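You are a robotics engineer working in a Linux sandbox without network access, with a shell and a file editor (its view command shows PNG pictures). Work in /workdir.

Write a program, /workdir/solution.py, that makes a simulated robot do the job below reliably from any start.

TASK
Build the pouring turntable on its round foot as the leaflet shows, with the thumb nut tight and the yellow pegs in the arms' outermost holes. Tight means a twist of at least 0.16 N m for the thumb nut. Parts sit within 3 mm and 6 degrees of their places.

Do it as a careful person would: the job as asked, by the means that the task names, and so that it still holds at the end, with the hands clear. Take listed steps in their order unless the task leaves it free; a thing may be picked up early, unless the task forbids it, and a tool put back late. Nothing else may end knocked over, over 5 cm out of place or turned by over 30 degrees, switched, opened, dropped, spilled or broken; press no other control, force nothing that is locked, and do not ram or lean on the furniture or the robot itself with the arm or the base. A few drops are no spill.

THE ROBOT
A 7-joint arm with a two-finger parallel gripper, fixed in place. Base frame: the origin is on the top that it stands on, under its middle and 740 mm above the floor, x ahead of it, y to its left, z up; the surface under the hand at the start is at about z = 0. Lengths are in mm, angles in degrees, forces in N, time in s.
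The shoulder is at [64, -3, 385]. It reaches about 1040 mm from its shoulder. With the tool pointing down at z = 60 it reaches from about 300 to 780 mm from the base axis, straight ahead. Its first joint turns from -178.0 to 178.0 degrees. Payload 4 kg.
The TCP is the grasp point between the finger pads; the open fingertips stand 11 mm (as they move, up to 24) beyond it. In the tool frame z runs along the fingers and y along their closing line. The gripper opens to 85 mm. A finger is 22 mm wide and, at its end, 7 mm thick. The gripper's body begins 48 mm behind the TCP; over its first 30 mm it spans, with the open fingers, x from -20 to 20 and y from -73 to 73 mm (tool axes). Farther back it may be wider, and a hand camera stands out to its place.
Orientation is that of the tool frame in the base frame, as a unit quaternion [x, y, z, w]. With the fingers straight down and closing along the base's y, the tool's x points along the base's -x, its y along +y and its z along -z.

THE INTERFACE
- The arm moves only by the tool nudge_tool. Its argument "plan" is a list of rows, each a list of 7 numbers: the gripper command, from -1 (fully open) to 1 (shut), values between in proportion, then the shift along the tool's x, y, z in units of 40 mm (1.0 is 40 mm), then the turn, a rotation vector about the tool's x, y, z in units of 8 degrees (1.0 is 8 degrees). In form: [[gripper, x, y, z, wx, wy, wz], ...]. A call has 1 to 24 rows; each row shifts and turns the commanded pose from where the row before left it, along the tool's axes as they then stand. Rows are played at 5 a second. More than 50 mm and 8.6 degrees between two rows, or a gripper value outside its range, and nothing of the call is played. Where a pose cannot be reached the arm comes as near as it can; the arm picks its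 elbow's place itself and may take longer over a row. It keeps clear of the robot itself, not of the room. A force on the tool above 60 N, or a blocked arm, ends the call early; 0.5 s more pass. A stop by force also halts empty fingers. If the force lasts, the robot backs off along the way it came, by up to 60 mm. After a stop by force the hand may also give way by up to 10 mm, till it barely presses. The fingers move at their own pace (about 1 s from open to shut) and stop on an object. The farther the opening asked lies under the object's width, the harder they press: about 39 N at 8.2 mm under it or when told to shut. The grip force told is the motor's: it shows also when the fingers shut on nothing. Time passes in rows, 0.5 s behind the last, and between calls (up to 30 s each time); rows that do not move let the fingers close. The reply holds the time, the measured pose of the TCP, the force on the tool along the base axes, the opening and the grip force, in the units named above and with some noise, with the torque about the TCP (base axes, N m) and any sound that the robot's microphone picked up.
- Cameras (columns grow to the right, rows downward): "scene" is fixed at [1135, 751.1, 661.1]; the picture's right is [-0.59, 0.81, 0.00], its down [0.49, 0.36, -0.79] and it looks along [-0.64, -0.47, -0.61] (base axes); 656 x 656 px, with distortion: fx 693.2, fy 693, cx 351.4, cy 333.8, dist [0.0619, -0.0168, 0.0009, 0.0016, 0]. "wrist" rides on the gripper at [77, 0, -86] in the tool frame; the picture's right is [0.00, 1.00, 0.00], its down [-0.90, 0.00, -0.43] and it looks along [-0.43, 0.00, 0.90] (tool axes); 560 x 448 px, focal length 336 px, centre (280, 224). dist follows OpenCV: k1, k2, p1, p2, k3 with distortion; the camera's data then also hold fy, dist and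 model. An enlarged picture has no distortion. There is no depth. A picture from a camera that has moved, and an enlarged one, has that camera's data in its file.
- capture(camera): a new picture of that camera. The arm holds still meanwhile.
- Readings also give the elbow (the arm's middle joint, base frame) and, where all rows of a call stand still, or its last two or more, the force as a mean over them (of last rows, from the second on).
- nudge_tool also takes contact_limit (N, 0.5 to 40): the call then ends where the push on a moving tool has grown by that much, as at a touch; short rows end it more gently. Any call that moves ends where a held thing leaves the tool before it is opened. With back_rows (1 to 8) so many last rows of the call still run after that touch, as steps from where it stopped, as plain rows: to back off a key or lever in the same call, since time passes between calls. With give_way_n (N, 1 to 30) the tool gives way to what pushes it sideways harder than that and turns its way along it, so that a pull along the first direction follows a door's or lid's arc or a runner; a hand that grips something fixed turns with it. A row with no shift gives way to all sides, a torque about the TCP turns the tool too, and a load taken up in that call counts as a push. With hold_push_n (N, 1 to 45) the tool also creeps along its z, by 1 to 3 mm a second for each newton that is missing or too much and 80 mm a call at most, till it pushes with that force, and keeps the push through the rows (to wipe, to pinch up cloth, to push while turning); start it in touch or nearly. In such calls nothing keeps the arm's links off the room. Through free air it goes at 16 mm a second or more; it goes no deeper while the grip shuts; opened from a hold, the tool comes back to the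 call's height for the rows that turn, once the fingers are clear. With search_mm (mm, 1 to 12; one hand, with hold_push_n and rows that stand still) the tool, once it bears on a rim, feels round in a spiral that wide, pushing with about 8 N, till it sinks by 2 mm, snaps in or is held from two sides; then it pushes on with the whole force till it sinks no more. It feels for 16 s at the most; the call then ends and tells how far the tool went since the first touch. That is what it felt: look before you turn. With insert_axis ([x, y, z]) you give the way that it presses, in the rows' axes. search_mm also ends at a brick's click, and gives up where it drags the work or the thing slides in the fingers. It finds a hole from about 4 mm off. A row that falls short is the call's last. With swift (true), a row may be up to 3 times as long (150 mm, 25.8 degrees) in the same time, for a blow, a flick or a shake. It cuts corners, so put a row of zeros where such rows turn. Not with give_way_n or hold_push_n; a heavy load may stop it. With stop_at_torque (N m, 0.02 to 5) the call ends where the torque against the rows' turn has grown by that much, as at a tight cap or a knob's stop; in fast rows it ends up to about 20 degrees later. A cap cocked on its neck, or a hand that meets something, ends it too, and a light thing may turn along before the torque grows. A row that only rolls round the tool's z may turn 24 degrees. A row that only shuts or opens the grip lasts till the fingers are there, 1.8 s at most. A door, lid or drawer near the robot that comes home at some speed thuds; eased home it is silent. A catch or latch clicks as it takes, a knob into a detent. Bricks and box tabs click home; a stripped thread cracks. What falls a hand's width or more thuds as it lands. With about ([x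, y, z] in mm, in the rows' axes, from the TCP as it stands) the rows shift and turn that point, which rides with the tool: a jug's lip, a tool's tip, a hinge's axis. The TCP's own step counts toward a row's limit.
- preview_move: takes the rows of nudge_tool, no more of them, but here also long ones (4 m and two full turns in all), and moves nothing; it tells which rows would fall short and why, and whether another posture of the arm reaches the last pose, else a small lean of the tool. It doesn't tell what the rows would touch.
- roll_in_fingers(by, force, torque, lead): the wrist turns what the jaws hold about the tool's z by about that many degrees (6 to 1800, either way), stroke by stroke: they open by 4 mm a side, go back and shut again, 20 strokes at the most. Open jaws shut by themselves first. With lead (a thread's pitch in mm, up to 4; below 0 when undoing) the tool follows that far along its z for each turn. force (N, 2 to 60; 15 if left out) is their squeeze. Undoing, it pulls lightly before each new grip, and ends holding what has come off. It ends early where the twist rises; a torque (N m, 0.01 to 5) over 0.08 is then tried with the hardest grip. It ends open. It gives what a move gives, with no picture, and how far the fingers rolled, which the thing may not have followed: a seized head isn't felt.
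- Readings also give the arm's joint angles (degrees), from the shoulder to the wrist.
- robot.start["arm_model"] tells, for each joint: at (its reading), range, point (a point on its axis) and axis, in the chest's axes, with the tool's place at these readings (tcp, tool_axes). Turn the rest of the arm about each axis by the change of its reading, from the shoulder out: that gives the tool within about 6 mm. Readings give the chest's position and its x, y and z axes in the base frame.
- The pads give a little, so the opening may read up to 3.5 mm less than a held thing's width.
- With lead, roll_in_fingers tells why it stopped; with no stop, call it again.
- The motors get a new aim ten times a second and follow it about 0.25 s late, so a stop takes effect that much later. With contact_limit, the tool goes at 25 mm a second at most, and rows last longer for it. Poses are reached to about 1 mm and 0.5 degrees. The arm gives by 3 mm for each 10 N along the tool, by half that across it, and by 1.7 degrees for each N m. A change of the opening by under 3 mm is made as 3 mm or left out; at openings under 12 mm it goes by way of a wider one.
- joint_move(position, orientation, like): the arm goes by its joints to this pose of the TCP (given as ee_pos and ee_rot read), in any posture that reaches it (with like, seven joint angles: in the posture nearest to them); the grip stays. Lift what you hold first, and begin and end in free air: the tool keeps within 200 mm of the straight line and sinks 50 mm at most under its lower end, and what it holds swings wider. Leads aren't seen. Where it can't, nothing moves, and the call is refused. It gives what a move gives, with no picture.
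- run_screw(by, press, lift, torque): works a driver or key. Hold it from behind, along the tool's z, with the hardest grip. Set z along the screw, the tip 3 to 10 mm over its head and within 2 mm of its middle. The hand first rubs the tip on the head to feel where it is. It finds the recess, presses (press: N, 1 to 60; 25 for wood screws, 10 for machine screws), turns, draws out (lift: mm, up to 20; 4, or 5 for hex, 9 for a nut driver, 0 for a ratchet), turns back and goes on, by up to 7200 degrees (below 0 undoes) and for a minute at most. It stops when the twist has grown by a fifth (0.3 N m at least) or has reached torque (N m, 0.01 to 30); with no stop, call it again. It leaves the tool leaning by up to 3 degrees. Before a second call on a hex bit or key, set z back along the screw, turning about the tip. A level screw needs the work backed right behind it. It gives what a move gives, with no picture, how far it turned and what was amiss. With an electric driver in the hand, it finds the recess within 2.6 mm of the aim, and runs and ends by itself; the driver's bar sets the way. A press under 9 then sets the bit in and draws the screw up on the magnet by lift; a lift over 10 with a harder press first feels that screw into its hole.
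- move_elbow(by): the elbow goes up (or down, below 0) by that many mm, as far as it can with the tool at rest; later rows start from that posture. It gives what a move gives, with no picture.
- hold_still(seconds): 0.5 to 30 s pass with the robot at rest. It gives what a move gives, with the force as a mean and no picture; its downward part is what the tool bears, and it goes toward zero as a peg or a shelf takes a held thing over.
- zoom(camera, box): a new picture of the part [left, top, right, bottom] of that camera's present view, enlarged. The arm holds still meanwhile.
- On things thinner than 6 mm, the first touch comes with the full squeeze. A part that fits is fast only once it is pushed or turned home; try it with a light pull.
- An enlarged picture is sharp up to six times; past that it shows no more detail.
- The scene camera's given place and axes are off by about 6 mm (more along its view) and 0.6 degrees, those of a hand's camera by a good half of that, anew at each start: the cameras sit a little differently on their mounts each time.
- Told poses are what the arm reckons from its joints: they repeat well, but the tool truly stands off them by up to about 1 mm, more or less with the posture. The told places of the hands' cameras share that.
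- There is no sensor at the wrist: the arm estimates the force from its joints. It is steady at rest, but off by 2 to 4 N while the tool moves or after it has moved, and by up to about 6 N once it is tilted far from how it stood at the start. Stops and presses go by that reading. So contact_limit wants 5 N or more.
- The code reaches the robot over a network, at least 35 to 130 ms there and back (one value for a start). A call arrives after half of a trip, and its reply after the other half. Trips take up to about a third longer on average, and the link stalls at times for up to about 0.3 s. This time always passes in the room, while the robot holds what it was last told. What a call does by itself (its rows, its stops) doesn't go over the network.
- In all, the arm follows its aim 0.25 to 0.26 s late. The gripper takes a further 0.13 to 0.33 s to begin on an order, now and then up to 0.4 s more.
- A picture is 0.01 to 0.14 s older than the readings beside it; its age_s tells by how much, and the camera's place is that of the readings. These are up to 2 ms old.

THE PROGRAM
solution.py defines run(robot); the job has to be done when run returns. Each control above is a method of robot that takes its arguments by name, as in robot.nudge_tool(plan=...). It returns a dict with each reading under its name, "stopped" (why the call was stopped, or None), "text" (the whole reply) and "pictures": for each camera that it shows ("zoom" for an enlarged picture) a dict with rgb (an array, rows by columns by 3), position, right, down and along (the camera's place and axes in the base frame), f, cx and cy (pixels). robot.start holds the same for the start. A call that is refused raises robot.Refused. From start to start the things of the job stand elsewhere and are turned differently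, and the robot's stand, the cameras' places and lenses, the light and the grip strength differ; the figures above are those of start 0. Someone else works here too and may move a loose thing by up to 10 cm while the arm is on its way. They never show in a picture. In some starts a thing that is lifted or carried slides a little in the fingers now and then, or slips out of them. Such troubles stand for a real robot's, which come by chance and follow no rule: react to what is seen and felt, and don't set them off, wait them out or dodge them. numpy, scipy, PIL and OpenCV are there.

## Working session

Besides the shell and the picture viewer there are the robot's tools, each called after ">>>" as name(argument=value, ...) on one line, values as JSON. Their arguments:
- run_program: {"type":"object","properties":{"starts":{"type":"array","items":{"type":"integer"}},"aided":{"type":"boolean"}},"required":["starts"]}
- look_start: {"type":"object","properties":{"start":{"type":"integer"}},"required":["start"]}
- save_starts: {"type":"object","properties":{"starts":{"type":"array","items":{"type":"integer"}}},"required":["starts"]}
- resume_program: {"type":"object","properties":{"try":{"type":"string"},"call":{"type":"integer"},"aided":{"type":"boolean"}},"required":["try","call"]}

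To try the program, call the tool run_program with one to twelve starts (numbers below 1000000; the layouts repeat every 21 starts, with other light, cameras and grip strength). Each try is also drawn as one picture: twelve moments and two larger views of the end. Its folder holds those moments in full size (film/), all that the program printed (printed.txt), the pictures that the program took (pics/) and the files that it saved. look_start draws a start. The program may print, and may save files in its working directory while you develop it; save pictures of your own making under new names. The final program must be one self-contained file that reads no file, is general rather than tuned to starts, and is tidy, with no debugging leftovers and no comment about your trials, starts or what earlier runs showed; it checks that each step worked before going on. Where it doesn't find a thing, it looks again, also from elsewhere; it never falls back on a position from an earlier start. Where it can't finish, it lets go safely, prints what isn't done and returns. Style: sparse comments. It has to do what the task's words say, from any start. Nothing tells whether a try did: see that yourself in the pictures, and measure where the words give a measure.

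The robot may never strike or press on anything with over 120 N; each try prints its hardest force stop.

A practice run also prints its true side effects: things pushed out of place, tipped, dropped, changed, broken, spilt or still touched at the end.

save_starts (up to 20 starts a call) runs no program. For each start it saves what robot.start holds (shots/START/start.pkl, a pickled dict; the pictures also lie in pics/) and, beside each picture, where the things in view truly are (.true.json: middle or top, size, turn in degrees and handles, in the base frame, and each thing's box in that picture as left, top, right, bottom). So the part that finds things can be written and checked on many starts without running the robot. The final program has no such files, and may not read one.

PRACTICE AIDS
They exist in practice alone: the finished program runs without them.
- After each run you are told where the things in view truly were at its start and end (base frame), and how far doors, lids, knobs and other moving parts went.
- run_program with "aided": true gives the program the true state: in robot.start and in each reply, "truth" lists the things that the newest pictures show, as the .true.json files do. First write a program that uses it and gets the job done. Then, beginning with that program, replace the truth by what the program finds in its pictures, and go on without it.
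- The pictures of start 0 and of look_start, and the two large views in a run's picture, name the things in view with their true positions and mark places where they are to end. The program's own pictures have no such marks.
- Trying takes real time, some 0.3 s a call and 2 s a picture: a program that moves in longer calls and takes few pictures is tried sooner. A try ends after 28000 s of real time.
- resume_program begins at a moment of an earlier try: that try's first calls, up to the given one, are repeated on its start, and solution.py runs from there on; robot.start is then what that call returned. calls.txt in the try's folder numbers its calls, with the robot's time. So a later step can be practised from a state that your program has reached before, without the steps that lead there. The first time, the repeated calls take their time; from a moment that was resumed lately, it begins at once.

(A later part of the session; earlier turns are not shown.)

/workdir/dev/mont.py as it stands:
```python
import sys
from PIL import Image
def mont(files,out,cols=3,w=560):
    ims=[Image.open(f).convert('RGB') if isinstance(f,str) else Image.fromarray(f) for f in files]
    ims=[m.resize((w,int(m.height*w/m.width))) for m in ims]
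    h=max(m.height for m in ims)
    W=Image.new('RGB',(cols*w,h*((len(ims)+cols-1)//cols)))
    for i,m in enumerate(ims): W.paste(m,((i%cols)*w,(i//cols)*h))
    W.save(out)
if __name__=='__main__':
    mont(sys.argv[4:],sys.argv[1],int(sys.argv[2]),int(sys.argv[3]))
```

```bash
cd /workdir; ls runs; for s in 0 15; do echo "=== $s"; grep -E '^\*|PRINT' runs/012_start$s/log.txt | cut -c1-200; done
```

```text
001_start0
003_start0
004_start0
005_start0
006_start0
006_start4
007_start0
007_start4
008_start0
009_start0
010_start0
011_start0
012_start0
012_start15
012_start4
012_start9
=== 0
* calibration [ -2.93   0.84   2.56  -0.07   0.13   0.1  437.   211.33 104.01] [ 0.01  0.   -0.04  0.    0.03 -0.05  0.    0.05]
* picked brass spacer 22.8 [0.35 0.12 0.62] lean 0.0 bend 19.7
* held brass spacer expected [-0.28  0.   14.82] moved [-0.33 -0.    0.86] [-0.01  0.02  0.  ] 0.96
* entry error [0.28 0.45] [ 0.21  0.1  -0.31]
* down brass spacer 0 left [-0.02 -0.15 61.22] short 6.3 True
* down brass spacer 1 left [-0.11 -0.08  5.62] short 6.3 False
* placed brass spacer [ 0.17 -0.12 -0.99] [-0.14 -0.    0.  ] 0.73
* picked thrust bearing 35.3 [0.28 0.6  0.31] lean 0.0 bend 9.4
* held thrust bearing expected [-0.66  0.   14.55] moved [-0.18 -0.    0.97] [-0.04  0.01 -0.  ] 0.97
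* entry error [ 0.19 -0.37] [ 0.22  0.23 -0.05]
* down thrust bearing 0 left [ 0.69 -0.27 47.88] short 0 True
* down thrust bearing 1 left [ 0.27  0.12 -1.32] short 0 True
* placed thrust bearing [ 0.49  0.48 -0.3 ] [-2.04  2.2  -0.  ] 0.57
* picked hub 18.0 [ 0.18  0.22 -0.69] lean 7.0 bend 9.3
* held hub expected [-2.7   0.    4.14] moved [-1.56 -0.01  2.29] [ 0.01  0.04 -0.16] 0.79
* entry error [ 0.15 -0.04] [ 0.07  0.17 -0.16]
* down hub 0 left [ 0.55 -0.74 37.64] short 0 True
* down hub 1 left [ 0.09  0.29 38.24] short 0 True
* down hub 2 left [-0.05 -0.41 37.84] short 0 True
* down hub 3 left [ 0.11 -0.03 38.14] short 0 True
* down hub 4 left [ 0.67 -0.21 38.34] short 0 True
* down hub 5 left [-0.37  0.29 39.64] short 0 True
* down hub 6 left [ 0.47 -0.35 37.64] short 0 True
* down hub 7 left [-1.53 -0.18 -1.96] short 0 True
* placed hub [0.09 0.71 0.42] [ 0.59 -0.5  -0.28] 0.72
* picked drip guard 40.1 [-0.39 -0.21  0.59] lean 10.5 bend 10.0
* held drip guard expected [-1.13  0.   14.82] moved [-0.3  -0.    0.89] [0.   0.03 0.16] 0.58
* shank [-0.13  0.43 -0.24] 0.2
* entry error [0.06 0.26] [-0.03 -0.03 -0.14]
* down drip guard 0 left [-0.24  0.76 -0.58] short 0 False
* placed drip guard [-0.26  0.52 -0.23] [-0.5   0.32  0.43] 0.74
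* picked short arm 32.9 [-0.26 -0.53  0.59] lean 8.0 bend 63.9
PRINT short arm: the hand did not get there (stopped in row 4: the held thing left the tool; the commanded pose is now the measured one)
PRINT short arm: the hand did not get there (out of reach)
PRINT short arm: the hand did not get there (out of reach)
PRINT short arm: the hand did not get there (out of reach)
PRINT short arm: the hand did not get there (out of reach)
PRINT short arm: the hand did not get there (out of reach)
PRINT Not done: the short arm is not in place
=== 15
* calibration [ -2.87   1.78  -5.01   0.05  -0.04   0.01 465.86 224.92 103.98] [ 0.   -0.01 -0.02  0.12 -0.08 -0.13  0.1   0.02]
* picked brass spacer 22.8 [ 0.15 -0.25 -0.5 ] lean 0.0 bend 20.3
* held brass spacer expected [ 0.14  0.   13.7 ] moved [-0.12  0.18  1.43] [0.01 0.01 0.  ] 0.94
* entry error [0.19 0.21] [-0.02 -0.05  0.08]
* down brass spacer 0 left [0.09 0.31 6.27] short 6.9 False
* placed brass spacer [ 0.14  0.01 -0.25] [ 0.11 -0.18  0.  ] 0.63
* picked thrust bearing 0.0 [ 0.27 -0.14 -0.13] lean 0.0 bend 9.7
PRINT thrust bearing: the fingers missed the thrust bearing
* picked thrust bearing 34.8 [0.34 0.13 0.72] lean 0.0 bend 18.8
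* held thrust bearing expected [-0.19  0.   14.97] moved [ 0.24  0.18 -0.23] [-0.02 -0.01  0.  ] 0.96
* entry error [-0.41 -0.09] [-0.11 -0.06 -0.09]
* down thrust bearing 0 left [ 0.69  0.11 48.26] short 0 True
* down thrust bearing 1 left [ 0.27 -0.42  0.26] short 0 True
* placed thrust bearing [0.63 0.37 2.08] [-1.67  1.14  0.  ] 0.52
* picked hub 18.0 [ 0.24  0.33 -0.05] lean 7.5 bend 9.7
* held hub expected [-2.86  0.    4.89] moved [-0.45  0.13  1.1 ] [-0.02 -0.02  0.05] 0.81
* entry error [-0.35 -0.51] [-0.08  0.08 -0.07]
* down hub 0 left [-0.35 -0.71 -1.21] short 0 False
* placed hub [-0.23  0.04  0.05] [-0.56  0.19  0.01] 0.82
* picked drip guard 40.0 [-0.02  0.69  0.02] lean 9.5 bend 9.7
PRINT drip guard: the hand did not get there (stopped in row 3: the held thing left the tool; the commanded pose is now the measured one)
* picked drip guard 40.0 [ 0.06  0.24 -0.06] lean 10.0 bend 10.0
* held drip guard expected [-1.75  0.   14.17] moved [-0.2   0.14 -0.21] [-0.01  0.01 -0.11] 0.6
* shank [ 0.13  0.31 -0.01] -0.27
* entry error [0.04 0.09] [ 0.12 -0.15 -0.1 ]
* down drip guard 0 left [0.34 0.29 0.48] short 0 False
* placed drip guard [0.23 0.25 0.91] [-0.54  0.3  -0.03] 0.76
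* picked short arm 32.9 [ 0.01 -0.16  0.02] lean 9.5 bend 62.2
* held short arm expected [32.33  0.   17.84] moved [ 0.56 -0.34  0.51] [0.36 5.21 0.09] 0.44
* shank [ 0.04  0.21 -0.31] -0.21
* entry error [-0.14 -0.7 ] [-0.07 -0.05 -0.09]
* down short arm 0 left [0.06 0.8  2.45] short 0 True
* down short arm 1 left [0.75 0.41 1.15] short 0 True
* placed short arm [ 0.19 -0.84  0.02] [0.05 0.29 0.33] 0.8
* picked long arm 32.9 [-0.06  0.02  0.36] lean 6.5 bend 66.2
* held long arm expected [32.15  0.   16.34] moved [-0.01  0.73  0.36] [ 0.   -0.   -0.07] 0.87
* shank [-0.24 -0.31 -0.23] -0.95
* entry error [ 0.37 -0.13] [-0.02 -0.15 -0.21]
* down long arm 0 left [0.07 0.67 9.07] short 0 True
* down long arm 1 left [-0.45 -0.14  6.07] short 0 True
* down long arm 2 left [ 0.14 -0.67  0.97] short 0 True
* placed long arm [-0.01  0.13 -2.01] [0.38 0.45 0.12] 0.93
* picked steel washer 28.3 [-0.41  0.61  0.42] lean 0.0 bend 18.5
PRINT steel washer: the hand did not get there (stopped in row 11: the held thing left the tool; the commanded pose is now the measured one)
* picked steel washer 0.0 [0.12 0.13 0.49] lean 0.0 bend 16.8
PRINT steel washer: the fingers missed the steel washer
* picked steel washer 0.0 [0.01 0.54 0.01] lean 0.0 bend 16.0
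PRINT steel washer: the fingers missed the steel washer
* picked steel washer 0.0 [-0.52  1.   -0.11] lean 0.0 bend 16.8
PRINT steel washer: the fingers missed the steel washer
* picked steel washer 0.0 [ 0.07 -0.03  0.36] lean 0.0 bend 16.8
PRINT steel washer: the fingers missed the steel washer
* picked steel washer 0.0 [0.12 0.42 0.06] lean 0.0 bend 16.1
PRINT steel washer: the fingers missed the steel washer
PRINT Not done: the steel washer is not in place
```

```bash
cd /workdir; for s in 4 9; do echo "=== $s"; grep -E '^\*|PRINT' runs/012_start$s/log.txt | cut -c1-160; done; ls runs/012_start9 | head -20
```

```text
=== 4
* calibration [ -2.78  -3.21   8.64   0.05   0.09   0.11 400.52 224.42 104.04] [ 0.01  0.   -0.    0.13 -0.12 -0.14  0.11  0.  ]
* picked brass spacer 22.8 [ 0.58 -0.45  0.22] lean 0.0 bend 20.7
* held brass spacer expected [ 0.2   0.   14.43] moved [ 0.72  0.13 -0.63] [-0.04 -0.01 -0.  ] 0.95
* entry error [-0.    0.03] [-0.16 -0.07  0.1 ]
* down brass spacer 0 left [-0.3   0.43  7.9 ] short 8.2 False
* placed brass spacer [-0.37 -0.25  0.64] [ 0.21 -0.02  0.  ] 0.78
* picked thrust bearing 35.1 [-0.48 -0.09  0.26] lean 0.0 bend 10.6
* held thrust bearing expected [ 0.27  0.   14.51] moved [ 0.21  0.21 -0.22] [ 0.01 -0.01  0.  ] 0.99
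* entry error [-0.47  0.01] [-0.17 -0.01  0.13]
* down thrust bearing 0 left [ 0.13  0.41 48.02] short 0 True
* down thrust bearing 1 left [ 0.68  0.33 47.92] short 0 True
* down thrust bearing 2 left [-0.15  0.18  0.22] short 0 True
* placed thrust bearing [-0.23  0.17  0.07] [-0.25  0.14 -0.  ] 0.81
* picked hub 18.0 [ 0.09  0.07 -0.5 ] lean 6.0 bend 9.4
* held hub expected [-2.23  0.    4.07] moved [-0.89  0.14  1.15] [-0.01 -0.06  0.52] 0.81
* entry error [-0.09  0.54] [ 0.05 -0.09  0.25]
* down hub 0 left [-0.39 -0.66 37.83] short 0 True
* down hub 1 left [ 0.27 -0.79 38.43] short 0 True
* down hub 2 left [ 0.28 -1.01 23.03] short 0 True
* down hub 3 left [-0.14 -0.71 29.03] short 0 True
* down hub 4 left [ 0.15 -0.83 27.93] short 0 True
* down hub 5 left [-0.68 -0.12 -1.17] short 0 False
* placed hub [-0.46  0.42  0.21] [-0.64  0.52 -0.04] 0.85
* picked drip guard 0.0 [ 0.03  0.31 -0.24] lean 9.5 bend 9.4
PRINT drip guard: the fingers missed the drip guard
* picked drip guard 39.9 [0.08 0.26 0.12] lean 5.0 bend 9.4
* held drip guard expected [-1.16  0.   13.31] moved [-0.87  0.16  1.77] [ 0.   -0.01 -0.14] 0.54
* shank [0.06 0.56 0.03] -0.04
* entry error [ 0.2  -0.12] [ 0.09 -0.03  0.1 ]
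* down drip guard 0 left [ 0.6  -0.32  0.53] short 0 False
* placed drip guard [0.02 0.35 1.17] [-0.82 -0.42  0.33] 0.64
* picked short arm 32.1 [ 0.24 -0.23  0.06] lean 0.5 bend 71.9
* held short arm expected [32.24  0.   13.73] moved [0.01 0.2  0.46] [ 0.01 -0.01 -0.14] 0.94
* shank [ 0.15 -0.07 -0.31] 0.02
* entry error [-0.05  0.11] [ 0.1  -0.13 -0.04]
* down short arm 0 left [ 0.15  0.41 -0.37] short 0 True
* placed short arm [-0.81 -0.94  0.16] [-0.56  0.11 -0.36] 0.59
* picked long arm 32.4 [-0.03 -0.28 -0.27] lean 2.5 bend 69.8
* held long arm expected [32.43  0.   14.1 ] moved [ 0.06  0.5  -0.49] [ 0.01 -0.   -0.49] 0.88
* shank [ 0.3   0.38 -0.22] -0.02
* entry error [-0.33 -0.39] [ 0.09  0.06 -0.14]
* down long arm 0 left [-0.03 -0.19  0.3 ] short 0 True
* placed long arm [-0.4   0.06 -0.49] [ 0.12 -0.11 -0.82] 0.94
* picked steel washer 28.5 [ 0.05 -0.27 -0.  ] lean 0.0 bend 18.3
* held steel washer expected [-0.01  0.   20.52] moved [-0.17  0.2  -0.22] [-0.01 -0.01  0.  ] 0.96
* entry error [-0.66 -0.55] [ 0.15 -0.15  0.03]
* down steel washer 0 left [ 0.04 -0.15  0.  ] short 0 True
* placed steel washer [-0.41 -0.11 -0.07] [-0.11  0.02  0.  ] 0.92
* picked thumb nut 30.0 [-0.34  0.29  0.21] lean 0.0 bend 14.2
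* held thumb nut expected [-0.33  0.   12.93] moved [0.11 0.21 0.02] [-0.02 -0.02 -0.  ] 0.93
* entry error [-0.13  0.04] [ 0.21 -0.11  0.14]
* down thumb nut 0 left [-0.33 -0.26  7.15] short 0 True
* placed thumb nut [-0.45  0.1   0.55] [-0.78 -0.56 -0.  ] 0.88
* picked peg 18.0 [0.33 0.   0.08] lean 0.0 bend 47.9
* held peg expected [-0.32  0.   -4.62] moved [-0.63  0.24  0.48] [-0.   -0.01  0.  ] 0.65
* entry error [ 0.01 -0.62] [ 0.01 -0.02  0.01]
* down peg 0 left [-0.49  0.08 -1.65] short 0 False
* placed peg [-0.28  0.42 -0.42] [-0.24  0.25  0.  ] 0.98
* picked peg 17.7 [-0.5   0.56  0.52] lean 0.0 bend 52.3
* held peg expected [ 0.25  0.   -4.18] moved [0.2  0.13 0.03] [ 0.02 -0.02 -0.  ] 0.83
* entry error [0.31 0.14] [-0.34  0.07  0.02]
* down peg 0 left [-0.29  0.24 -1.65] short 0 False
* placed peg [-0.43  0.52  0.22] [-0.27  0.21  0.  ] 0.95
* picked peg 18.0 [-0.13  0.15  0.09] lean 0.0 bend 58.3
* held peg expected [ 0.04  0.   -4.61] moved [0.22 0.07 0.04] [-0.   -0.01  0.  ] 0.82
* entry error [0.21 0.24] [0.03 0.1  0.06]
* down peg 0 left [ 0.11 -0.06 -2.43] short 0 False
* placed peg [ 0.32 -0.27  0.1 ] [-0.37  0.07 -0.  ] 0.98
* picked peg 18.0 [-0.42 -0.19 -0.65] lean 0.0 bend 66.6
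* held peg expected [ 0.44  0.   -5.35] moved [ 0.54  0.18 -0.07] [-0.01 -0.    0.  ] 0.82
* entry error [ 0.41 -0.23] [ 0.13  0.07 -0.24]
* down peg 0 left [ 0.11 -0.33 -1.68] short 0 False
* placed peg [ 0.09  0.01 -0.46] [-0.15  0.11 -0.  ] 0.98
=== 9
* calibration [ -0.88  -3.03  -3.33   0.13   0.09   0.05 411.52 269.24 104.  ] [ 0.01 -0.01 -0.07 -0.02  0.07 -0.06 -0.01  0.08]
* picked brass spacer 22.7 [-0.02  0.6  -0.26] lean 0.0 bend 18.1
* held brass spacer expected [-0.56  0.   13.93] moved [0.53 0.12 0.04] [0.   0.02 0.  ] 0.96
* entry error [ 0.39 -0.63] [0.02 0.34 0.12]
* down brass spacer 0 left [ 0.49 -0.23  8.22] short 8.0 False
* placed brass spacer [-0.61  0.11 -0.29] [-0.05  0.2  -0.  ] 0.77
* picked thrust bearing 33.9 [0.38 0.2  0.07] lean 1.0 bend 9.4
* held thrust bearing expected [-0.5   0.   14.32] moved [-0.02  0.08  0.01] [-0.03  0.01  0.  ] 0.96
* entry error [ 0.67 -0.09] [0.09 0.   0.26]
* down thrust bearing 0 left [ 0.37  0.01 15.98] short 0 True
* down thrust bearing 1 left [-0.07  0.06 -0.02] short 0 True
* placed thrust bearing [0.5  0.65 1.41] [-0.28  1.38 -0.  ] 0.61
* picked hub 17.9 [0.39 0.1  0.29] lean 9.5 bend 9.6
* held hub expected [-3.15  0.    5.66] moved [-1.01  0.17  1.29] [ 0.01 -0.05 -0.65] 0.73
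* entry error [ 0.48 -0.49] [-0.2  -0.31 -0.08]
* down hub 0 left [-0.02 -0.79 38.02] short 0 True
* down hub 1 left [ 0.54 -0.39 39.02] short 0 True
* down hub 2 left [-0.06 -1.3  -1.28] short 0 True
* placed hub [0.01 0.05 0.21] [ 0.79 -0.11 -0.97] 0.77
* picked drip guard 39.7 [-0.3  -0.39  0.02] lean 9.5 bend 9.1
* held drip guard expected [-1.02  0.   14.03] moved [1.1  0.06 0.99] [ 0.   -0.05 -1.29] 0.45
* shank [-0.17  0.37 -0.08] 0.16
* entry error [0.13 0.52] [-0.04  0.13 -0.08]
* down drip guard 0 left [ 0.33 -0.38 28.07] short 0 True
* down drip guard 1 left [ 0.03 -0.85 27.67] short 0 True
* down drip guard 2 left [-0.12 -0.09 27.67] short 0 True
* down drip guard 3 left [ 0.46  0.82 13.77] short 0 True
* down drip guard 4 left [ 0.21  1.67 12.17] short 0 True
* down drip guard 5 left [0.62 0.79 2.27] short 0 True
* down drip guard 6 left [0.38 0.94 1.37] short 0 True
* placed drip guard [0.14 0.08 1.  ] [-1.01  0.18 -0.73] 0.84
* picked short arm 32.3 [ 0.31 -0.09  0.66] lean 5.0 bend 67.0
* held short arm expected [32.23  0.   16.86] moved [ 0.61 -0.36 -0.84] [ 0.01 -0.01 -1.46] 0.7
* shank [-0.46 -0.49  0.02] -0.67
* entry error [0.17 0.33] [ 0.07  0.04 -0.03]
* down short arm 0 left [0.07 0.03 1.59] short 0 True
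* down short arm 1 left [0.48 0.25 1.59] short 0 True
* down short arm 2 left [0.72 0.41 1.69] short 0 True
* down short arm 3 left [1.1  0.81 1.39] short 0 True
* placed short arm [ 0.96  0.25 -1.31] [-0.06  0.55 -1.38] 0.88
* picked long arm 32.0 [ 0.85 -0.03  0.04] lean 2.5 bend 69.7
* held long arm expected [32.13  0.   14.45] moved [0.49 0.11 0.05] [ 0.01 -0.   -0.32] 0.89
* shank [ 0.03 -0.12 -0.16] 0.01
* entry error [ 0.48 -0.14] [ 0.01 -0.16 -0.26]
* down long arm 0 left [0.48 0.26 0.2 ] short 0 False
* placed long arm [ 0.33  0.75 -1.31] [ 0.19  0.07 -0.03] 0.97
* picked steel washer 28.5 [-0.72 -0.07  0.27] lean 0.0 bend 17.4
* held steel washer expected [ 0.67  0.   20.8 ] moved [-0.06  0.1   0.33] [0.01 0.01 0.  ] 0.94
* entry error [ 0.3  -0.17] [0.08 0.01 0.1 ]
* down steel washer 0 left [ 0.1   0.13 -0.62] short 0 False
* placed steel washer [-0.23 -0.09 -0.35] [-0.01  0.15  0.  ] 0.94
* picked thumb nut 29.6 [0.15 0.42 0.82] lean 0.0 bend 15.0
* held thumb nut expected [-0.44  0.   13.54] moved [-0.26  0.12  0.47] [0.01 0.   0.  ] 0.88
* entry error [-0.07 -0.04] [-0.26 -0.09  0.11]
* down thumb nut 0 left [-0.07  0.16  9.49] short 0 True
* placed thumb nut [ 0.15  0.24 -0.7 ] [-0.32 -0.12  0.  ] 0.89
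* picked peg 17.9 [-0.02 -0.08 -0.02] lean 0.0 bend 52.5
* held peg expected [ 0.06  0.   -4.72] moved [-0.31  0.15  0.55] [0.03 0.   0.  ] 0.6
* entry error [ 0.32 -0.32] [-0.18 -0.26  0.14]
* down peg 0 left [-0.08  0.28 -1.73] short 0 False
* placed peg [ 0.01  0.12 -1.41] [ 0.1  -0.13 -0.  ] 0.98
* picked peg 17.6 [0.1  0.28 0.07] lean 0.0 bend 57.2
* held peg expected [-0.21  0.   -4.63] moved [-0.34  0.05  0.36] [ 0.02  0.01 -0.  ] 0.66
* entry error [0.23 0.39] [ 0.02  0.07 -0.06]
* down peg 0 left [ 0.13 -0.01 -1.93] short 0 False
* placed peg [ 0.13 -0.07 -0.18] [-0.05  0.14 -0.  ] 0.96
* picked peg 17.9 [-0.38 -0.23 -0.08] lean 0.0 bend 63.8
* held peg expected [ 0.45  0.   -4.78] moved [-0.21  0.2   0.34] [0.02 0.02 0.  ] 0.64
* entry error [0.32 0.17] [0.25 0.22 0.35]
* down peg 0 left [-0.38 -0.33 -2.16] short 0 False
* placed peg [ 0.05 -0.04 -0.18] [-0.    0.17 -0.  ] 0.97
PRINT peg: the hand did not get there (out of reach)
* picked peg 17.9 [-0.63  0.01 -0.64] lean 0.0 bend 74.1
* held peg expected [ 0.52  0.   -5.34] moved [0.21 0.11 0.21] [0.01 0.01 0.  ] 0.58
* entry error [ 0.18 -0.01] [-0.08 -0.12  0.06]
* down peg 0 left [-0.12 -0.01 -2.07] short 0 False
* placed peg [-0.12  0.25  0.18] [ 0.02  0.2  -0.  ] 0.99
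calls.txt
film
film.png
log.txt
o003.jpg
o004.jpg
o005.jpg
o006.jpg
o007.jpg
o008.jpg
o009.jpg
o010.jpg
o011.jpg
o012.jpg
o013.jpg
o014.jpg
o015.jpg
o016.jpg
o017.jpg
o018.jpg
```

View /workdir/start0/pics/000_scene.png

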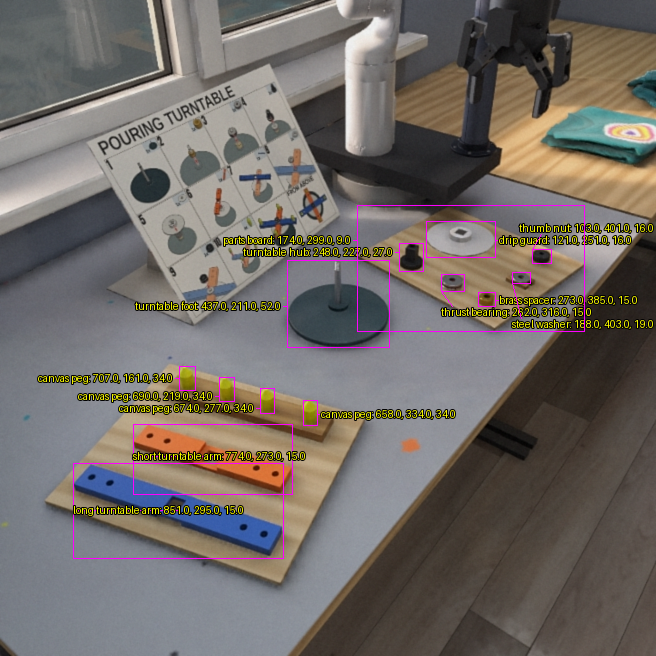

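```bash
cd /workdir; grep -n -E 'picked hub' -B25 -A45 runs/012_start0/log.txt | cut -c1-220
```

```text
92-    fit v13 spindle: [436.67 211.05 104.  ] yaw 0.0 tilt 0.0 score 0.99 [0.95 1.   1.   1.  ]
93-  >> t 62.9 [437.8, 211.8, 138.8] yaw 59 F [0.9, -2.1, -1.1] w 35.3 j [48, 41, 28, 109, -31, 37, 58] 
94-  >> t 64.5 [437.3, 211.4, 132.5] yaw 59 F [0.1, -2.0, 1.0] w 35.3 j [47, 41, 27, 109, -31, 36, 59] 
95-* entry error [ 0.19 -0.37] [ 0.22  0.23 -0.05]
96-  >> t 66.4 [437.8, 211.5, 114.4] yaw 59 F [1.7, -1.3, 0.9] w 34.3 j [46, 43, 25, 109, -33, 34, 60] !! ["stopped in row 7: the force on the tool changed by as much as was asked; the commanded pose now lies on the row'
97-* down thrust bearing 0 left [ 0.69 -0.27 47.88] short 0 True
98-  >> t 68.2 [437.4, 211.3, 120.0] yaw 49 F [-0.4, -1.7, -0.3] w 34.3 j [48, 43, 28, 110, -35, 35, 51] 
99-  >> t 71.8 [437.5, 211.8, 65.2] yaw 49 F [0.5, -2.4, 2.6] w 34.3 j [44, 49, 22, 110, -39, 27, 55] !! ["stopped in row 15: the force on the tool changed by as much as was asked; the commanded pose now lies on the row'
100-* down thrust bearing 1 left [ 0.27  0.12 -1.32] short 0 True
101-  >> t 73.0 [437.5, 211.8, 65.1] yaw 49 F [0.8, -2.2, 2.0] w 46.3 j [44, 49, 22, 110, -39, 27, 55] 
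102-  >> t 75.0 [437.4, 211.3, 150.8] yaw 49 F [0.0, -1.9, 0.4] w 46.3 j [49, 39, 30, 109, -30, 39, 48] 
103-  [v14 t=75.0 real=58 off=[0.88 0.3  0.24] noise=0.051 light=86]
104-    scan v14 thrust bearing: [437. 211.  51.]@64=0.68
105-    fit v14 thrust bearing: [437.15 211.53  50.7 ] yaw 63.8 tilt 3.0 score 0.57 [0.4  0.74]
106-* placed thrust bearing [ 0.49  0.48 -0.3 ] [-2.04  2.2  -0.  ] 0.57
107-    scan v1 hub: [251. 229.  46.]@18=0.74 [492. -38.  46.]@9=0.42
108-    scan v2 hub: [248. 227.  46.]@9=0.78 [128. 262.  46.]@0=0.50
109-  >> t 78.8 [250.8, 227.4, 95.4] yaw 9 F [0.9, -0.6, 0.8] w 46.3 j [67, 42, 30, 130, -55, 28, 19] 
110-  [v15 t=78.8 real=61 off=[0.89 0.05 0.06] noise=0.050 light=138]
111-    scan v15 hub: [248. 227.  46.]@13=0.71
112-    fit v15 hub: [248.87 227.07  46.6 ] yaw 11.2 tilt 0.0 score 0.81 [0.83 0.74 0.75 0.91]
113-    fit v15 hub: [248.31 227.    45.93] yaw 11.2 tilt 0.0 score 0.83 [1.   0.81 0.75 0.74]
114-  >> t 80.9 [250.8, 228.0, 78.7] yaw 11 F [1.9, -3.2, 0.5] w 28.3 j [64, 44, 26, 130, -58, 25, 23] 
115-  >> t 82.8 [251.2, 228.1, 49.8] yaw 11 F [0.8, -0.4, 0.0] w 28.3 j [61, 48, 21, 129, -65, 22, 29] 
116-  >> t 84.2 [251.4, 227.8, 49.7] yaw 11 F [0.9, -1.6, 0.2] w 18.0 j [61, 48, 21, 129, -65, 22, 29] 
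117:* picked hub 18.0 [ 0.18  0.22 -0.69] lean 7.0 bend 9.3
118-  >> t 85.3 [251.4, 227.1, 75.3] yaw 11 F [0.7, -2.2, 0.4] w 18.0 j [64, 45, 26, 130, -58, 26, 24] 
119-  >> t 88.9 [427.9, 177.1, 156.9] yaw 74 F [1.6, -2.4, 0.1] w 18.0 j [48, 39, 28, 108, -18, 42, 63] 
120-  [v16 t=88.9 real=70 off=[0.74 0.45 0.1 ] noise=0.057 light=122]
121-    scan v16 hub: [427. 174. 153.]@74=0.27
122-    fit v16 hub: [426.58 172.11 151.01] yaw 74.0 tilt 0.3 score 0.78 [1.   1.   0.2  0.94]
123-    fit v16 hub: [426.58 172.13 151.03] yaw 74.1 tilt 0.2 score 0.79 [1.   1.   0.23 0.94]
124-* held hub expected [-2.7   0.    4.14] moved [-1.56 -0.01  2.29] [ 0.01  0.04 -0.16] 0.79
125-  [v17 t=88.9 real=71 off=[0.74 0.45 0.11] noise=0.049 light=90]
126-    scan v17 spindle: [437. 211. 104.]@0=0.78
127-    fit v17 spindle: [436.88 211.02 104.  ] yaw 0.0 tilt 0.0 score 0.99 [0.95 1.   1.   1.  ]
128-  >> t 90.6 [438.3, 215.4, 154.7] yaw 74 F [1.1, -1.4, 1.3] w 18.0 j [51, 41, 28, 102, -18, 45, 59] 
129-  >> t 91.9 [438.4, 215.8, 148.7] yaw 74 F [-0.5, -1.7, 0.7] w 18.0 j [50, 42, 27, 102, -19, 45, 59] 
130-* entry error [ 0.15 -0.04] [ 0.07  0.17 -0.16]
131-  >> t 94.0 [438.8, 215.1, 131.5] yaw 75 F [-0.1, -2.9, 2.6] w 18.0 j [50, 44, 27, 103, -20, 42, 61] !! ["stopped in row 7: the force on the tool changed by as much as was asked; the commanded pose now lies on the ro
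132-* down hub 0 left [ 0.55 -0.74 37.64] short 0 True
133-  >> t 95.7 [438.8, 215.6, 136.5] yaw 64 F [-0.1, -3.8, 0.6] w 18.0 j [51, 44, 29, 102, -23, 45, 53] 
134-  >> t 96.8 [439.2, 215.8, 132.1] yaw 64 F [1.2, -1.9, 3.1] w 18.0 j [51, 45, 29, 102, -23, 44, 53] !! ["stopped in row 3: the force on the tool changed by as much as was asked; the commanded pose now lies on the row
135-* down hub 1 left [ 0.09  0.29 38.24] short 0 True
136-  >> t 98.8 [437.9, 215.9, 137.6] yaw 85 F [0.5, -1.8, 0.8] w 18.0 j [49, 42, 24, 104, -16, 40, 67] 
137-  >> t 100.1 [437.3, 215.6, 131.7] yaw 85 F [1.0, -0.2, 1.8] w 18.0 j [49, 43, 24, 104, -16, 39, 67] !! ["stopped in row 3: the force on the tool changed by as much as was asked; the commanded pose now lies on the ro
138-* down hub 2 left [-0.05 -0.41 37.84] short 0 True
139-  >> t 102.2 [439.9, 215.0, 136.6] yaw 53 F [0.1, -4.2, 0.7] w 18.0 j [50, 45, 30, 101, -24, 47, 44] 
140-  >> t 103.5 [440.0, 215.0, 132.0] yaw 53 F [1.2, -2.7, 2.7] w 18.0 j [50, 45, 30, 101, -25, 46, 45] !! ["stopped in row 3: the force on the tool changed by as much as was asked; the commanded pose now lies on the ro
141-* down hub 3 left [ 0.11 -0.03 38.14] short 0 True
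142-  >> t 106.0 [436.2, 216.1, 136.8] yaw 95 F [-0.2, -4.5, 0.7] w 18.0 j [48, 41, 20, 105, -11, 37, 72] 
143-  >> t 107.3 [437.1, 215.8, 132.2] yaw 95 F [1.2, -3.7, 1.3] w 18.0 j [47, 42, 20, 106, -12, 37, 72] !! ["stopped in row 3: the force on the tool changed by as much as was asked; the commanded pose now lies on the ro
144-* down hub 4 left [ 0.67 -0.21 38.34] short 0 True
145-  >> t 110.0 [440.6, 214.9, 137.1] yaw 43 F [-0.5, -4.5, 0.1] w 18.0 j [50, 45, 31, 100, -26, 48, 36] 
146-  >> t 111.2 [440.2, 214.7, 133.5] yaw 43 F [-1.0, -3.3, 0.2] w 18.0 j [50, 45, 31, 101, -27, 48, 36] !! ["stopped in row 3: the force on the tool changed by as much as was asked; the commanded pose now lies on the r
147-* down hub 5 left [-0.37  0.29 39.64] short 0 True
148-  >> t 114.2 [436.3, 216.2, 139.2] yaw 105 F [0.8, -2.1, -0.3] w 18.0 j [46, 40, 17, 106, -7, 36, 78] 
149-  >> t 115.5 [436.0, 215.5, 131.5] yaw 106 F [-1.2, -2.6, 1.2] w 18.0 j [45, 41, 16, 107, -6, 35, 78] !! ["stopped in row 4: the force on the tool changed by as much as was asked; the commanded pose now lies on the r
150-* down hub 6 left [ 0.47 -0.35 37.64] short 0 True
151-  >> t 118.9 [440.9, 213.9, 135.8] yaw 33 F [1.5, -2.7, 1.0] w 18.0 j [49, 45, 31, 101, -28, 48, 28] 
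152-  >> t 122.2 [439.6, 213.5, 91.9] yaw 32 F [1.2, -1.4, 1.8] w 18.0 j [48, 50, 29, 101, -31, 43, 30] !! ["stopped in row 13: the force on the tool changed by as much as was asked; the commanded pose now lies on the ro
153-* down hub 7 left [-1.53 -0.18 -1.96] short 0 True
154-  >> t 123.3 [439.6, 213.5, 91.9] yaw 32 F [1.8, -0.8, 1.3] w 28.1 j [48, 50, 29, 101, -31, 43, 30] 
155-  >> t 124.9 [439.2, 213.7, 150.3] yaw 32 F [1.2, -2.1, 0.3] w 28.1 j [50, 44, 32, 100, -27, 50, 27] 
156-  [v18 t=124.9 real=115 off=[0.77 0.29 0.21] noise=0.052 light=91]
157-    scan v18 hub: [437. 212.  88.]@32=0.29
158-    fit v18 hub: [436.96 211.73  88.42] yaw 32.0 tilt 0.8 score 0.72 [0.81 0.57 0.65 0.85]
159-* placed hub [0.09 0.71 0.42] [ 0.59 -0.5  -0.28] 0.72
160-    scan v1 drip guard: [273. 323.  23.]@0=0.41 [489. -68.  23.]@9=0.41
161-    scan v2 drip guard: [122. 252.  23.]@0=0.89 [187. 408.  23.]@-27=0.49
162-  >> t 129.6 [122.4, 256.2, 95.1] yaw 76 F [1.3, -1.8, 1.0] w 70.3 j [86, 39, 14, 131, -24, 21, 25] 
```

```bash
cd /workdir; cat dev/x_base.py dev/x1.py; for r in 008 009 010 011; do echo == $r; grep -E '^\*|PRINT' runs/${r}_start0/log.txt | cut -c1-170 | head -60; done; python3 dev/mont.py /tmp/m.png 2 560 runs/012_start0/o015.jpg runs/012_start0/o016.jpg runs/012_start0/o018.jpg $(grep -B3 'held hub' runs/012_start9/log.txt | grep -o 'fit v[0-9]*' | tail -1 | awk '{printf "runs/012_start9/o%03d.jpg", substr($2,2)}')
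```

```text
def F(hand):
    t = hand.reply['text']
    m = [l for l in t.split('\n') if l.startswith('mean force')]
    return f"pos {hand.pose[:3,3].round(2)} F {m[0][11:] if m else hand.reply['ft_force']} T {hand.reply['torque']} w {hand.opening}"

def bare_hand(robot):
    import pickle
    s0 = pickle.load(open('/workdir/shots/0/start.pkl', 'rb'))
    st = dict(robot.start); st['arm_model'] = s0['arm_model']; st['pictures'] = s0['pictures']
    class R:
        start = st
        def __getattr__(self, k): return getattr(robot, k)
    return Hand(R())
def run(robot):
    hand = bare_hand(robot); hand.command = 1.0
    T0 = hand.pose.copy()
    C = np.array([437.0, 211.1, 0])
    def at(dx, dy, z, yaw): return pose(C) @ upright([0,0,0], yaw) @ pose(-C) @ shifted(T0, [dx-.15, dy+.2, z - T0[2,3]])
    for yaw, dx, dy in ((0, 0, 0), (0,.7,0), (0,-.7,0), (0,0,.7), (0,0,-.7), (-21,0,0), (-28,.5,.5), (-50,-.5,-.5), (-14,.7,-.7), (10,-.7,.7)):
        hand.feel(at(dx, dy, 124, yaw), step=3, settle=3); hand.trim()
        hand.feel(at(dx, dy, 119, yaw), step=3, settle=2); hand.trim()
        hand.feel(at(dx, dy, 105, yaw), step=3, settle=1, contact_limit=6)
        out = [f'{yaw} {dx} {dy}', hand.pose[:3,3].round(1)]
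        for k in range(3):
            z = hand.pose[2,3]
            if z < 108: break
            ps = [shifted(at(dx, dy, z - 1.2, yaw), heading(45 * i) * (0.5 + 0.055 * i)) for i in range(23)]
            hand.play(ps + [at(dx, dy, z - 1.2, yaw)])
            out += ['circ', hand.pose[:3,3].round(1), hand.reply['ft_force']]
            hand.feel(at(dx, dy, 105, yaw), step=3, settle=1, contact_limit=6)
            out += ['down', hand.pose[2,3].round(1)]
        _print(*out)
    hand.feel(at(0, 0, 124, yaw), step=3, settle=3)
== 008
== 009
== 010
== 011
```

View /tmp/m.png

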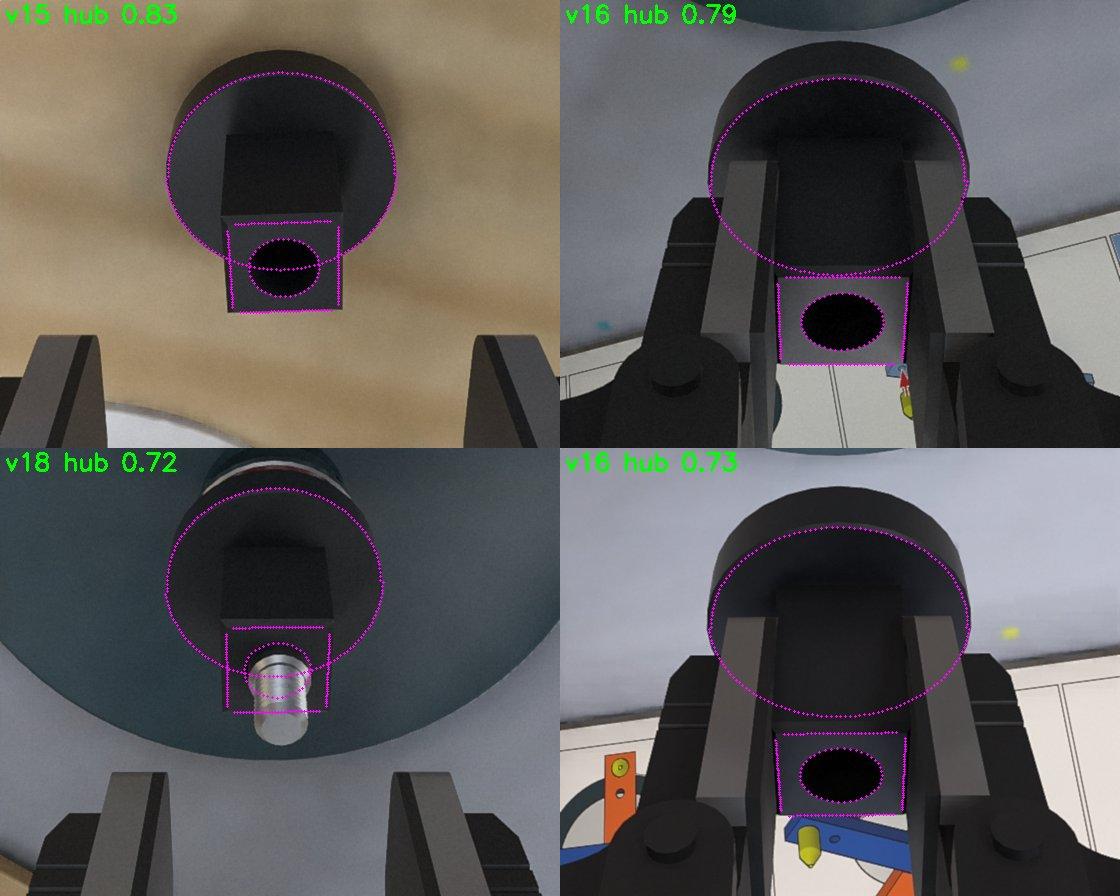

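```bash
cd /workdir; for r in 007 008 009 010 011; do echo == $r; cat runs/${r}_start0/printed.txt | cut -c1-250 | head -50; done
```

```text
== 007
thrust bearing: the thrust bearing did not go down
thrust bearing: the thrust bearing did not go down
thrust bearing: the thrust bearing did not go down
thrust bearing: the thrust bearing did not go down
thrust bearing: the thrust bearing did not go down
thrust bearing: the thrust bearing did not go down
Not done: the thrust bearing is not in place
== 008
pos [437.3 211.3 131.7] F  [1.36, -1.21, 0.59] T [0.21, 0.21, -0.06] w 35.3
120 pos [437.1 211.8 119.8] F  [0.85, -2.27, 0.7] T [0.41, 0.04, -0.08] w 35.3
118 pos [437.4 211.7 118.3] F  [0.58, -1.56, 0.8] T [0.21, 0.01, -0.12] w 35.3
117 pos [437.2 211.7 117.3] F  [-0.5, -1.17, 0.27] T [0.18, -0.12, -0.11] w 35.3
116 pos [437.2 211.8 116. ] F  [1.42, -0.68, 1.84] T [0.08, 0.14, -0.14] w 35.3
115 pos [437.1 212.  115. ] F  [1.54, -0.71, 1.69] T [0.07, 0.21, -0.09] w 34.1
114 pos [437.1 211.9 115. ] F  [1.65, -0.63, 1.59] T [0.09, 0.22, -0.1] w 34.1
113 pos [437.1 211.9 115. ] F  [1.07, -1.01, 4.19] T [0.04, 0.2, -0.1] w 34.1
112 pos [437.1 211.9 115. ] F  [0.5, -1.34, 6.45] T [0.04, 0.21, -0.1] w 34.1
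111 pos [437.1 211.9 115. ] F  [-0.06, -1.65, 8.72] T [0.06, 0.23, -0.1] w 34.1
110 pos [437.2 211.9 114.7] F  [-0.41, -1.91, 10.42] T [0.06, 0.24, -0.11] w 34.1
109 pos [437.6 211.6 113.7] F  [-0.88, -2.57, 10.54] T [0.15, 0.19, -0.11] w 34.1
108 pos [437.4 211.6 112.6] F  [-1.11, -2.42, 10.29] T [0.11, 0.16, -0.12] w 34.1
106 pos [437.4 211.6 112.6] F  [-2.13, -2.88, 14.42] T [0.09, 0.17, -0.13] w 34.1
== 009
120 (1, 0) pos [439.1 211.8 119.7] F  [-1.04, -1.54, -0.4] T [0.27, 0.21, -0.11] w 34.3
120 (-1, 0) pos [435.5 211.8 120.3] F  [4.4, -0.63, 0.57] T [0.27, 0.25, -0.15] w 34.3
120 (0, 1) pos [437.1 213.1 119.9] F  [-0.12, -4.16, 0.6] T [0.25, -0.02, -0.08] w 34.3
120 (0, -1) pos [437.2 210.  120.4] F  [1.56, 2.11, -1.29] T [0.26, 0.18, -0.19] w 34.3
116.5 (1, 0) pos [438.9 211.5 116.6] F  [-3.51, 0.07, 0.7] T [0.17, -0.14, -0.1] w 34.3
116.5 (-1, 0) pos [435.2 211.5 116.7] F  [3.3, -0.76, 0.17] T [0.18, 0.0, -0.08] w 34.3
116.5 (0, 1) pos [437.2 213.3 116.8] F  [-1.09, -3.53, 0.42] T [0.08, -0.06, 0.01] w 34.3
116.5 (0, -1) pos [437.5 209.8 116.7] F  [-0.64, 0.75, 0.58] T [0.32, -0.06, -0.02] w 34.3
0 -0.7 [437.6 211.1 118.2] pos [437.5 211.7 114.2] F [1.9, -0.1, -0.6] T [0.21, 0.11, 0.09] w 34.3
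0.7 -0.7 [437.5 210.1 118.4] pos [437.6 211.2 114.7] F [-0.8, 1.7, 0.6] T [0.13, 0.07, 0.02] w 34.3
0.7 0 [437.5 211.1 114.8] pos [437.5 211.  114.8] F [-0.9, 2.4, 1.2] T [0.05, 0.08, 0.05] w 34.3
0 0 [437.5 211.3 115. ] pos [437.4 211.3 115. ] F [0.3, 0.6, 1.2] T [0.05, 0.06, 0.0] w 34.3
-0.7 -0.7 [437.  209.7 118. ] pos [437.2 211.  114.7] F [1.1, -0.9, 1.1] T [0.26, 0.07, 0.06] w 34.3
== 010
-14 [437.7 211.  118.6] pos [437.2 211.7  99.6] F [1.4, -1.8, 1.0] T [0.26, 0.17, -0.04] w 34.3
-14 [437.4 211.6 119.2] pos [437.3 211.3 100.3] F [0.3, -0.6, 1.6] T [0.16, -0.07, -0.06] w 34.3
0 [437.3 211.3 119.5] pos [437.4 211.8 114.7] F [0.6, -0.9, 1.3] T [0.22, -0.11, -0.08] w 34.3
0 [436.7 211.4 119.2] pos [437.4 211.9 114. ] F [0.7, -1.1, -1.3] T [0.24, -0.02, -0.04] w 34.3
-7 [436.5 211.6 120.1] pos [437.3 211.3  99.7] F [-1.0, -0.3, -0.7] T [0.19, -0.23, -0.04] w 34.3
-21 [437.1 211.2 119.5] pos [437.5 211.2 114.9] F [-0.9, -0.4, 1.4] T [0.12, -0.3, -0.01] w 34.3
-28 [436.6 211.5 118.6] pos [437.7 210.8 114.7] F [1.2, -2.1, -0.4] T [0.53, -0.06, -0.01] w 34.3
-36 [437.3 211.3 119.6] pos [437.4 211.4  99.9] F [1.7, -1.7, -0.9] T [0.28, 0.14, 0.07] w 34.3
-50 [437.4 211.9 118.7] pos [436.7 211.2 114.6] F [0.6, -0.1, 0.2] T [0.2, 0.1, 0.13] w 34.3
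10 [436.9 211.5 119. ] pos [437.2 211.4 114.5] F [1.7, -1.1, 0.5] T [0.18, 0.21, 0.03] w 34.3
== 011
0 0 0 [437.2 211.7 115.1] circ [437.1 211.5 114.9] [2.4, -0.6, 4.7] down 114.6 circ [437.2 211.5 114.4] [2.1, -0.5, 4.4] down 114.3 circ [437.2 211.5 114.2] [1.8, 0.1, 3.7] down 113.2
0 0.7 0 [437.4 211.4 114.6] circ [437.5 211.4 114.5] [-1.7, -2.2, 4.9] down 113.1 circ [437.6 211.5 113. ] [-2.3, -1.8, 2.8] down 113.0 circ [437.6 211.6 112.9] [-2.6, -2.7, 6.0] down 112.8
0 -0.7 0 [436.7 211.5 115. ] circ [436.7 211.3 114.9] [1.8, -1.7, 4.5] down 112.7 circ [436.9 211.3 112.7] [2.9, 0.1, 2.7] down 112.6 circ [437.  211.3 112.6] [3.6, -2.0, 2.7] down 112.6
0 0 0.7 [436.9 211.6 114.7] circ [437.  211.9 114.6] [2.1, -2.8, 4.0] down 113.9 circ [436.6 211.7 113.8] [0.5, -5.2, 2.2] down 113.8 circ [436.7 211.7 113.7] [-1.2, -6.9, 5.4] down 113.3
0 0 -0.7 [437.6 211.3 114.4] circ [437.2 211.1 114.3] [1.0, 1.6, 3.7] down 113.2 circ [437.  211.  113.3] [2.7, 0.5, -0.1] down 113.0 circ [437.  211.  112.9] [2.3, 1.2, 3.3] down 112.8
-21 0 0 [437.3 210.6 117.6] circ [437.3 211.  117.5] [1.2, -0.4, 4.3] down 115.7 circ [437.2 211.7 115.6] [-0.1, -0.5, 2.0] down 115.6 circ [437.2 211.6 115.6] [0.1, -0.6, 2.2] down 115.6
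-28 0.5 0.5 [437.3 211.2 117.7] circ [437.5 211.  117.5] [-3.2, -3.0, 5.2] down 115.7 circ [437.5 211.2 115.8] [-3.9, -3.5, -0.5] down 115.8 circ [437.4 211.3 115.7] [-6.0, -5.1, 5.1] down 115.7
-50 -0.5 -0.5 [436.6 210.9 117.5] circ [436.7 211.1 117.4] [-0.1, -2.3, 7.2] down 115.7 circ [436.9 211.3 115.7] [1.9, -1.1, 4.1] down 115.7 circ [437.  211.5 115.7] [1.4, -3.1, 2.8] down 115.7
-14 0.7 -0.7 [437.3 210.7 118.7] circ [437.4 210.9 117.8] [-2.3, -0.4, -0.1] down 105.0
10 -0.7 0.7 [436.5 211.8 117.6] circ [436.2 211.7 117.5] [2.8, -2.4, 5.3] down 116.1 circ [436.3 212.1 116.1] [0.1, -1.3, 1.5] down 116.1 circ [436.1 212.3 116. ] [0.8, -0.9, 4.2] down 116.0
```

```bash
cd /workdir; cat shots/0/pics/*wrist.true.json | head -c 1500; echo; cat dev/t2.py; ls shots
```

```text
{"time_s": 0.0, "things": [{"name": "turntable foot", "centre": [437.0, 211.0, 52.0], "size": [160.0, 160.0, 104.0], "yaw": 170.0, "tilt": 0, "foot_top_z": [0.0, 104.0], "box": [112, 203, 228, 303]}, {"name": "brass spacer", "centre": [273.0, 385.0, 15.0], "size": [24.0, 23.0, 12.0], "yaw": 171.0, "tilt": 0, "foot_top_z": [9.0, 21.0], "box": [286, 129, 307, 151]}, {"name": "thrust bearing", "centre": [262.0, 316.0, 15.0], "size": [36.0, 34.0, 11.0], "yaw": 171.0, "tilt": 0, "foot_top_z": [9.0, 20.0], "box": [221, 114, 253, 147]}, {"name": "turntable hub", "centre": [248.0, 227.0, 27.0], "size": [40.0, 38.0, 37.0], "yaw": -169.0, "tilt": 0, "foot_top_z": [9.0, 46.0], "box": [139, 99, 178, 137]}, {"name": "drip guard", "centre": [121.0, 251.0, 16.0], "size": [124.0, 124.0, 14.0], "yaw": -179.0, "tilt": 0, "foot_top_z": [9.0, 23.0], "box": [107, 0, 227, 54]}, {"name": "short turntable arm", "centre": [774.0, 273.0, 15.0], "size": [201.0, 32.0, 12.0], "yaw": -74.0, "tilt": 0, "foot_top_z": [9.0, 21.0],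 "box": [174, 400, 285, 436]}, {"name": "long turntable arm", "centre": [851.0, 295.0, 15.0], "size": [252.0, 32.0, 12.0], "yaw": -74.0, "tilt": 0, "foot_top_z": [9.0, 21.0], "box": [180, 425, 309, 448]}, {"name": "steel washer", "centre": [188.0, 403.0, 19.0], "size": [30.0, 29.0, 3.0], "yaw": 171.0, "tilt": 0, "foot_top_z": [17.0, 20.0], "box": [302, 43, 330, 75]}, {"name": "canvas peg", "centre": [658.0, 334.0, 34.0], "size": [18.0, 18.0, 44.0], "yaw": -164.0, "tilt": 0, "foot_to
import sys,pickle; sys.path.insert(0,'/workdir')
import solution as S
from solution import *
np.set_printoptions(suppress=True,linewidth=200,precision=2)
S.note=print
for run in ('007_start4','007_start0'):
    sights=[]
    for n in (3,4,5,6):
        d=pickle.load(open(f'/workdir/runs/{run}/v{n:03d}.pkl','rb')); v=View(d['picture'],d['camera'],d['opening']); v.told=d['told']
        g=pose([*d['tool'][:2,3],104]); st=v.scan(SPINDLE,g,18)[0]; m=v.fit(SPINDLE,st.pose,(9,9,6),FIXED,reach=.8)
        print(n,st.score,m.pose[:3,3],m.score); sights.append((v,apply(inv(v.camera),m.pose[:3,3])))
    M,A=locate_camera(sights,g)
    for v,_ in sights:
        m=v.fit(SPINDLE,A,(9,9,6),FIXED,reach=.8); print(m.pose[:3,3],m.score)
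0
1
10
11
12
13
14
15
16
17
18
19
2
3
4
5
6
7
8
9
```

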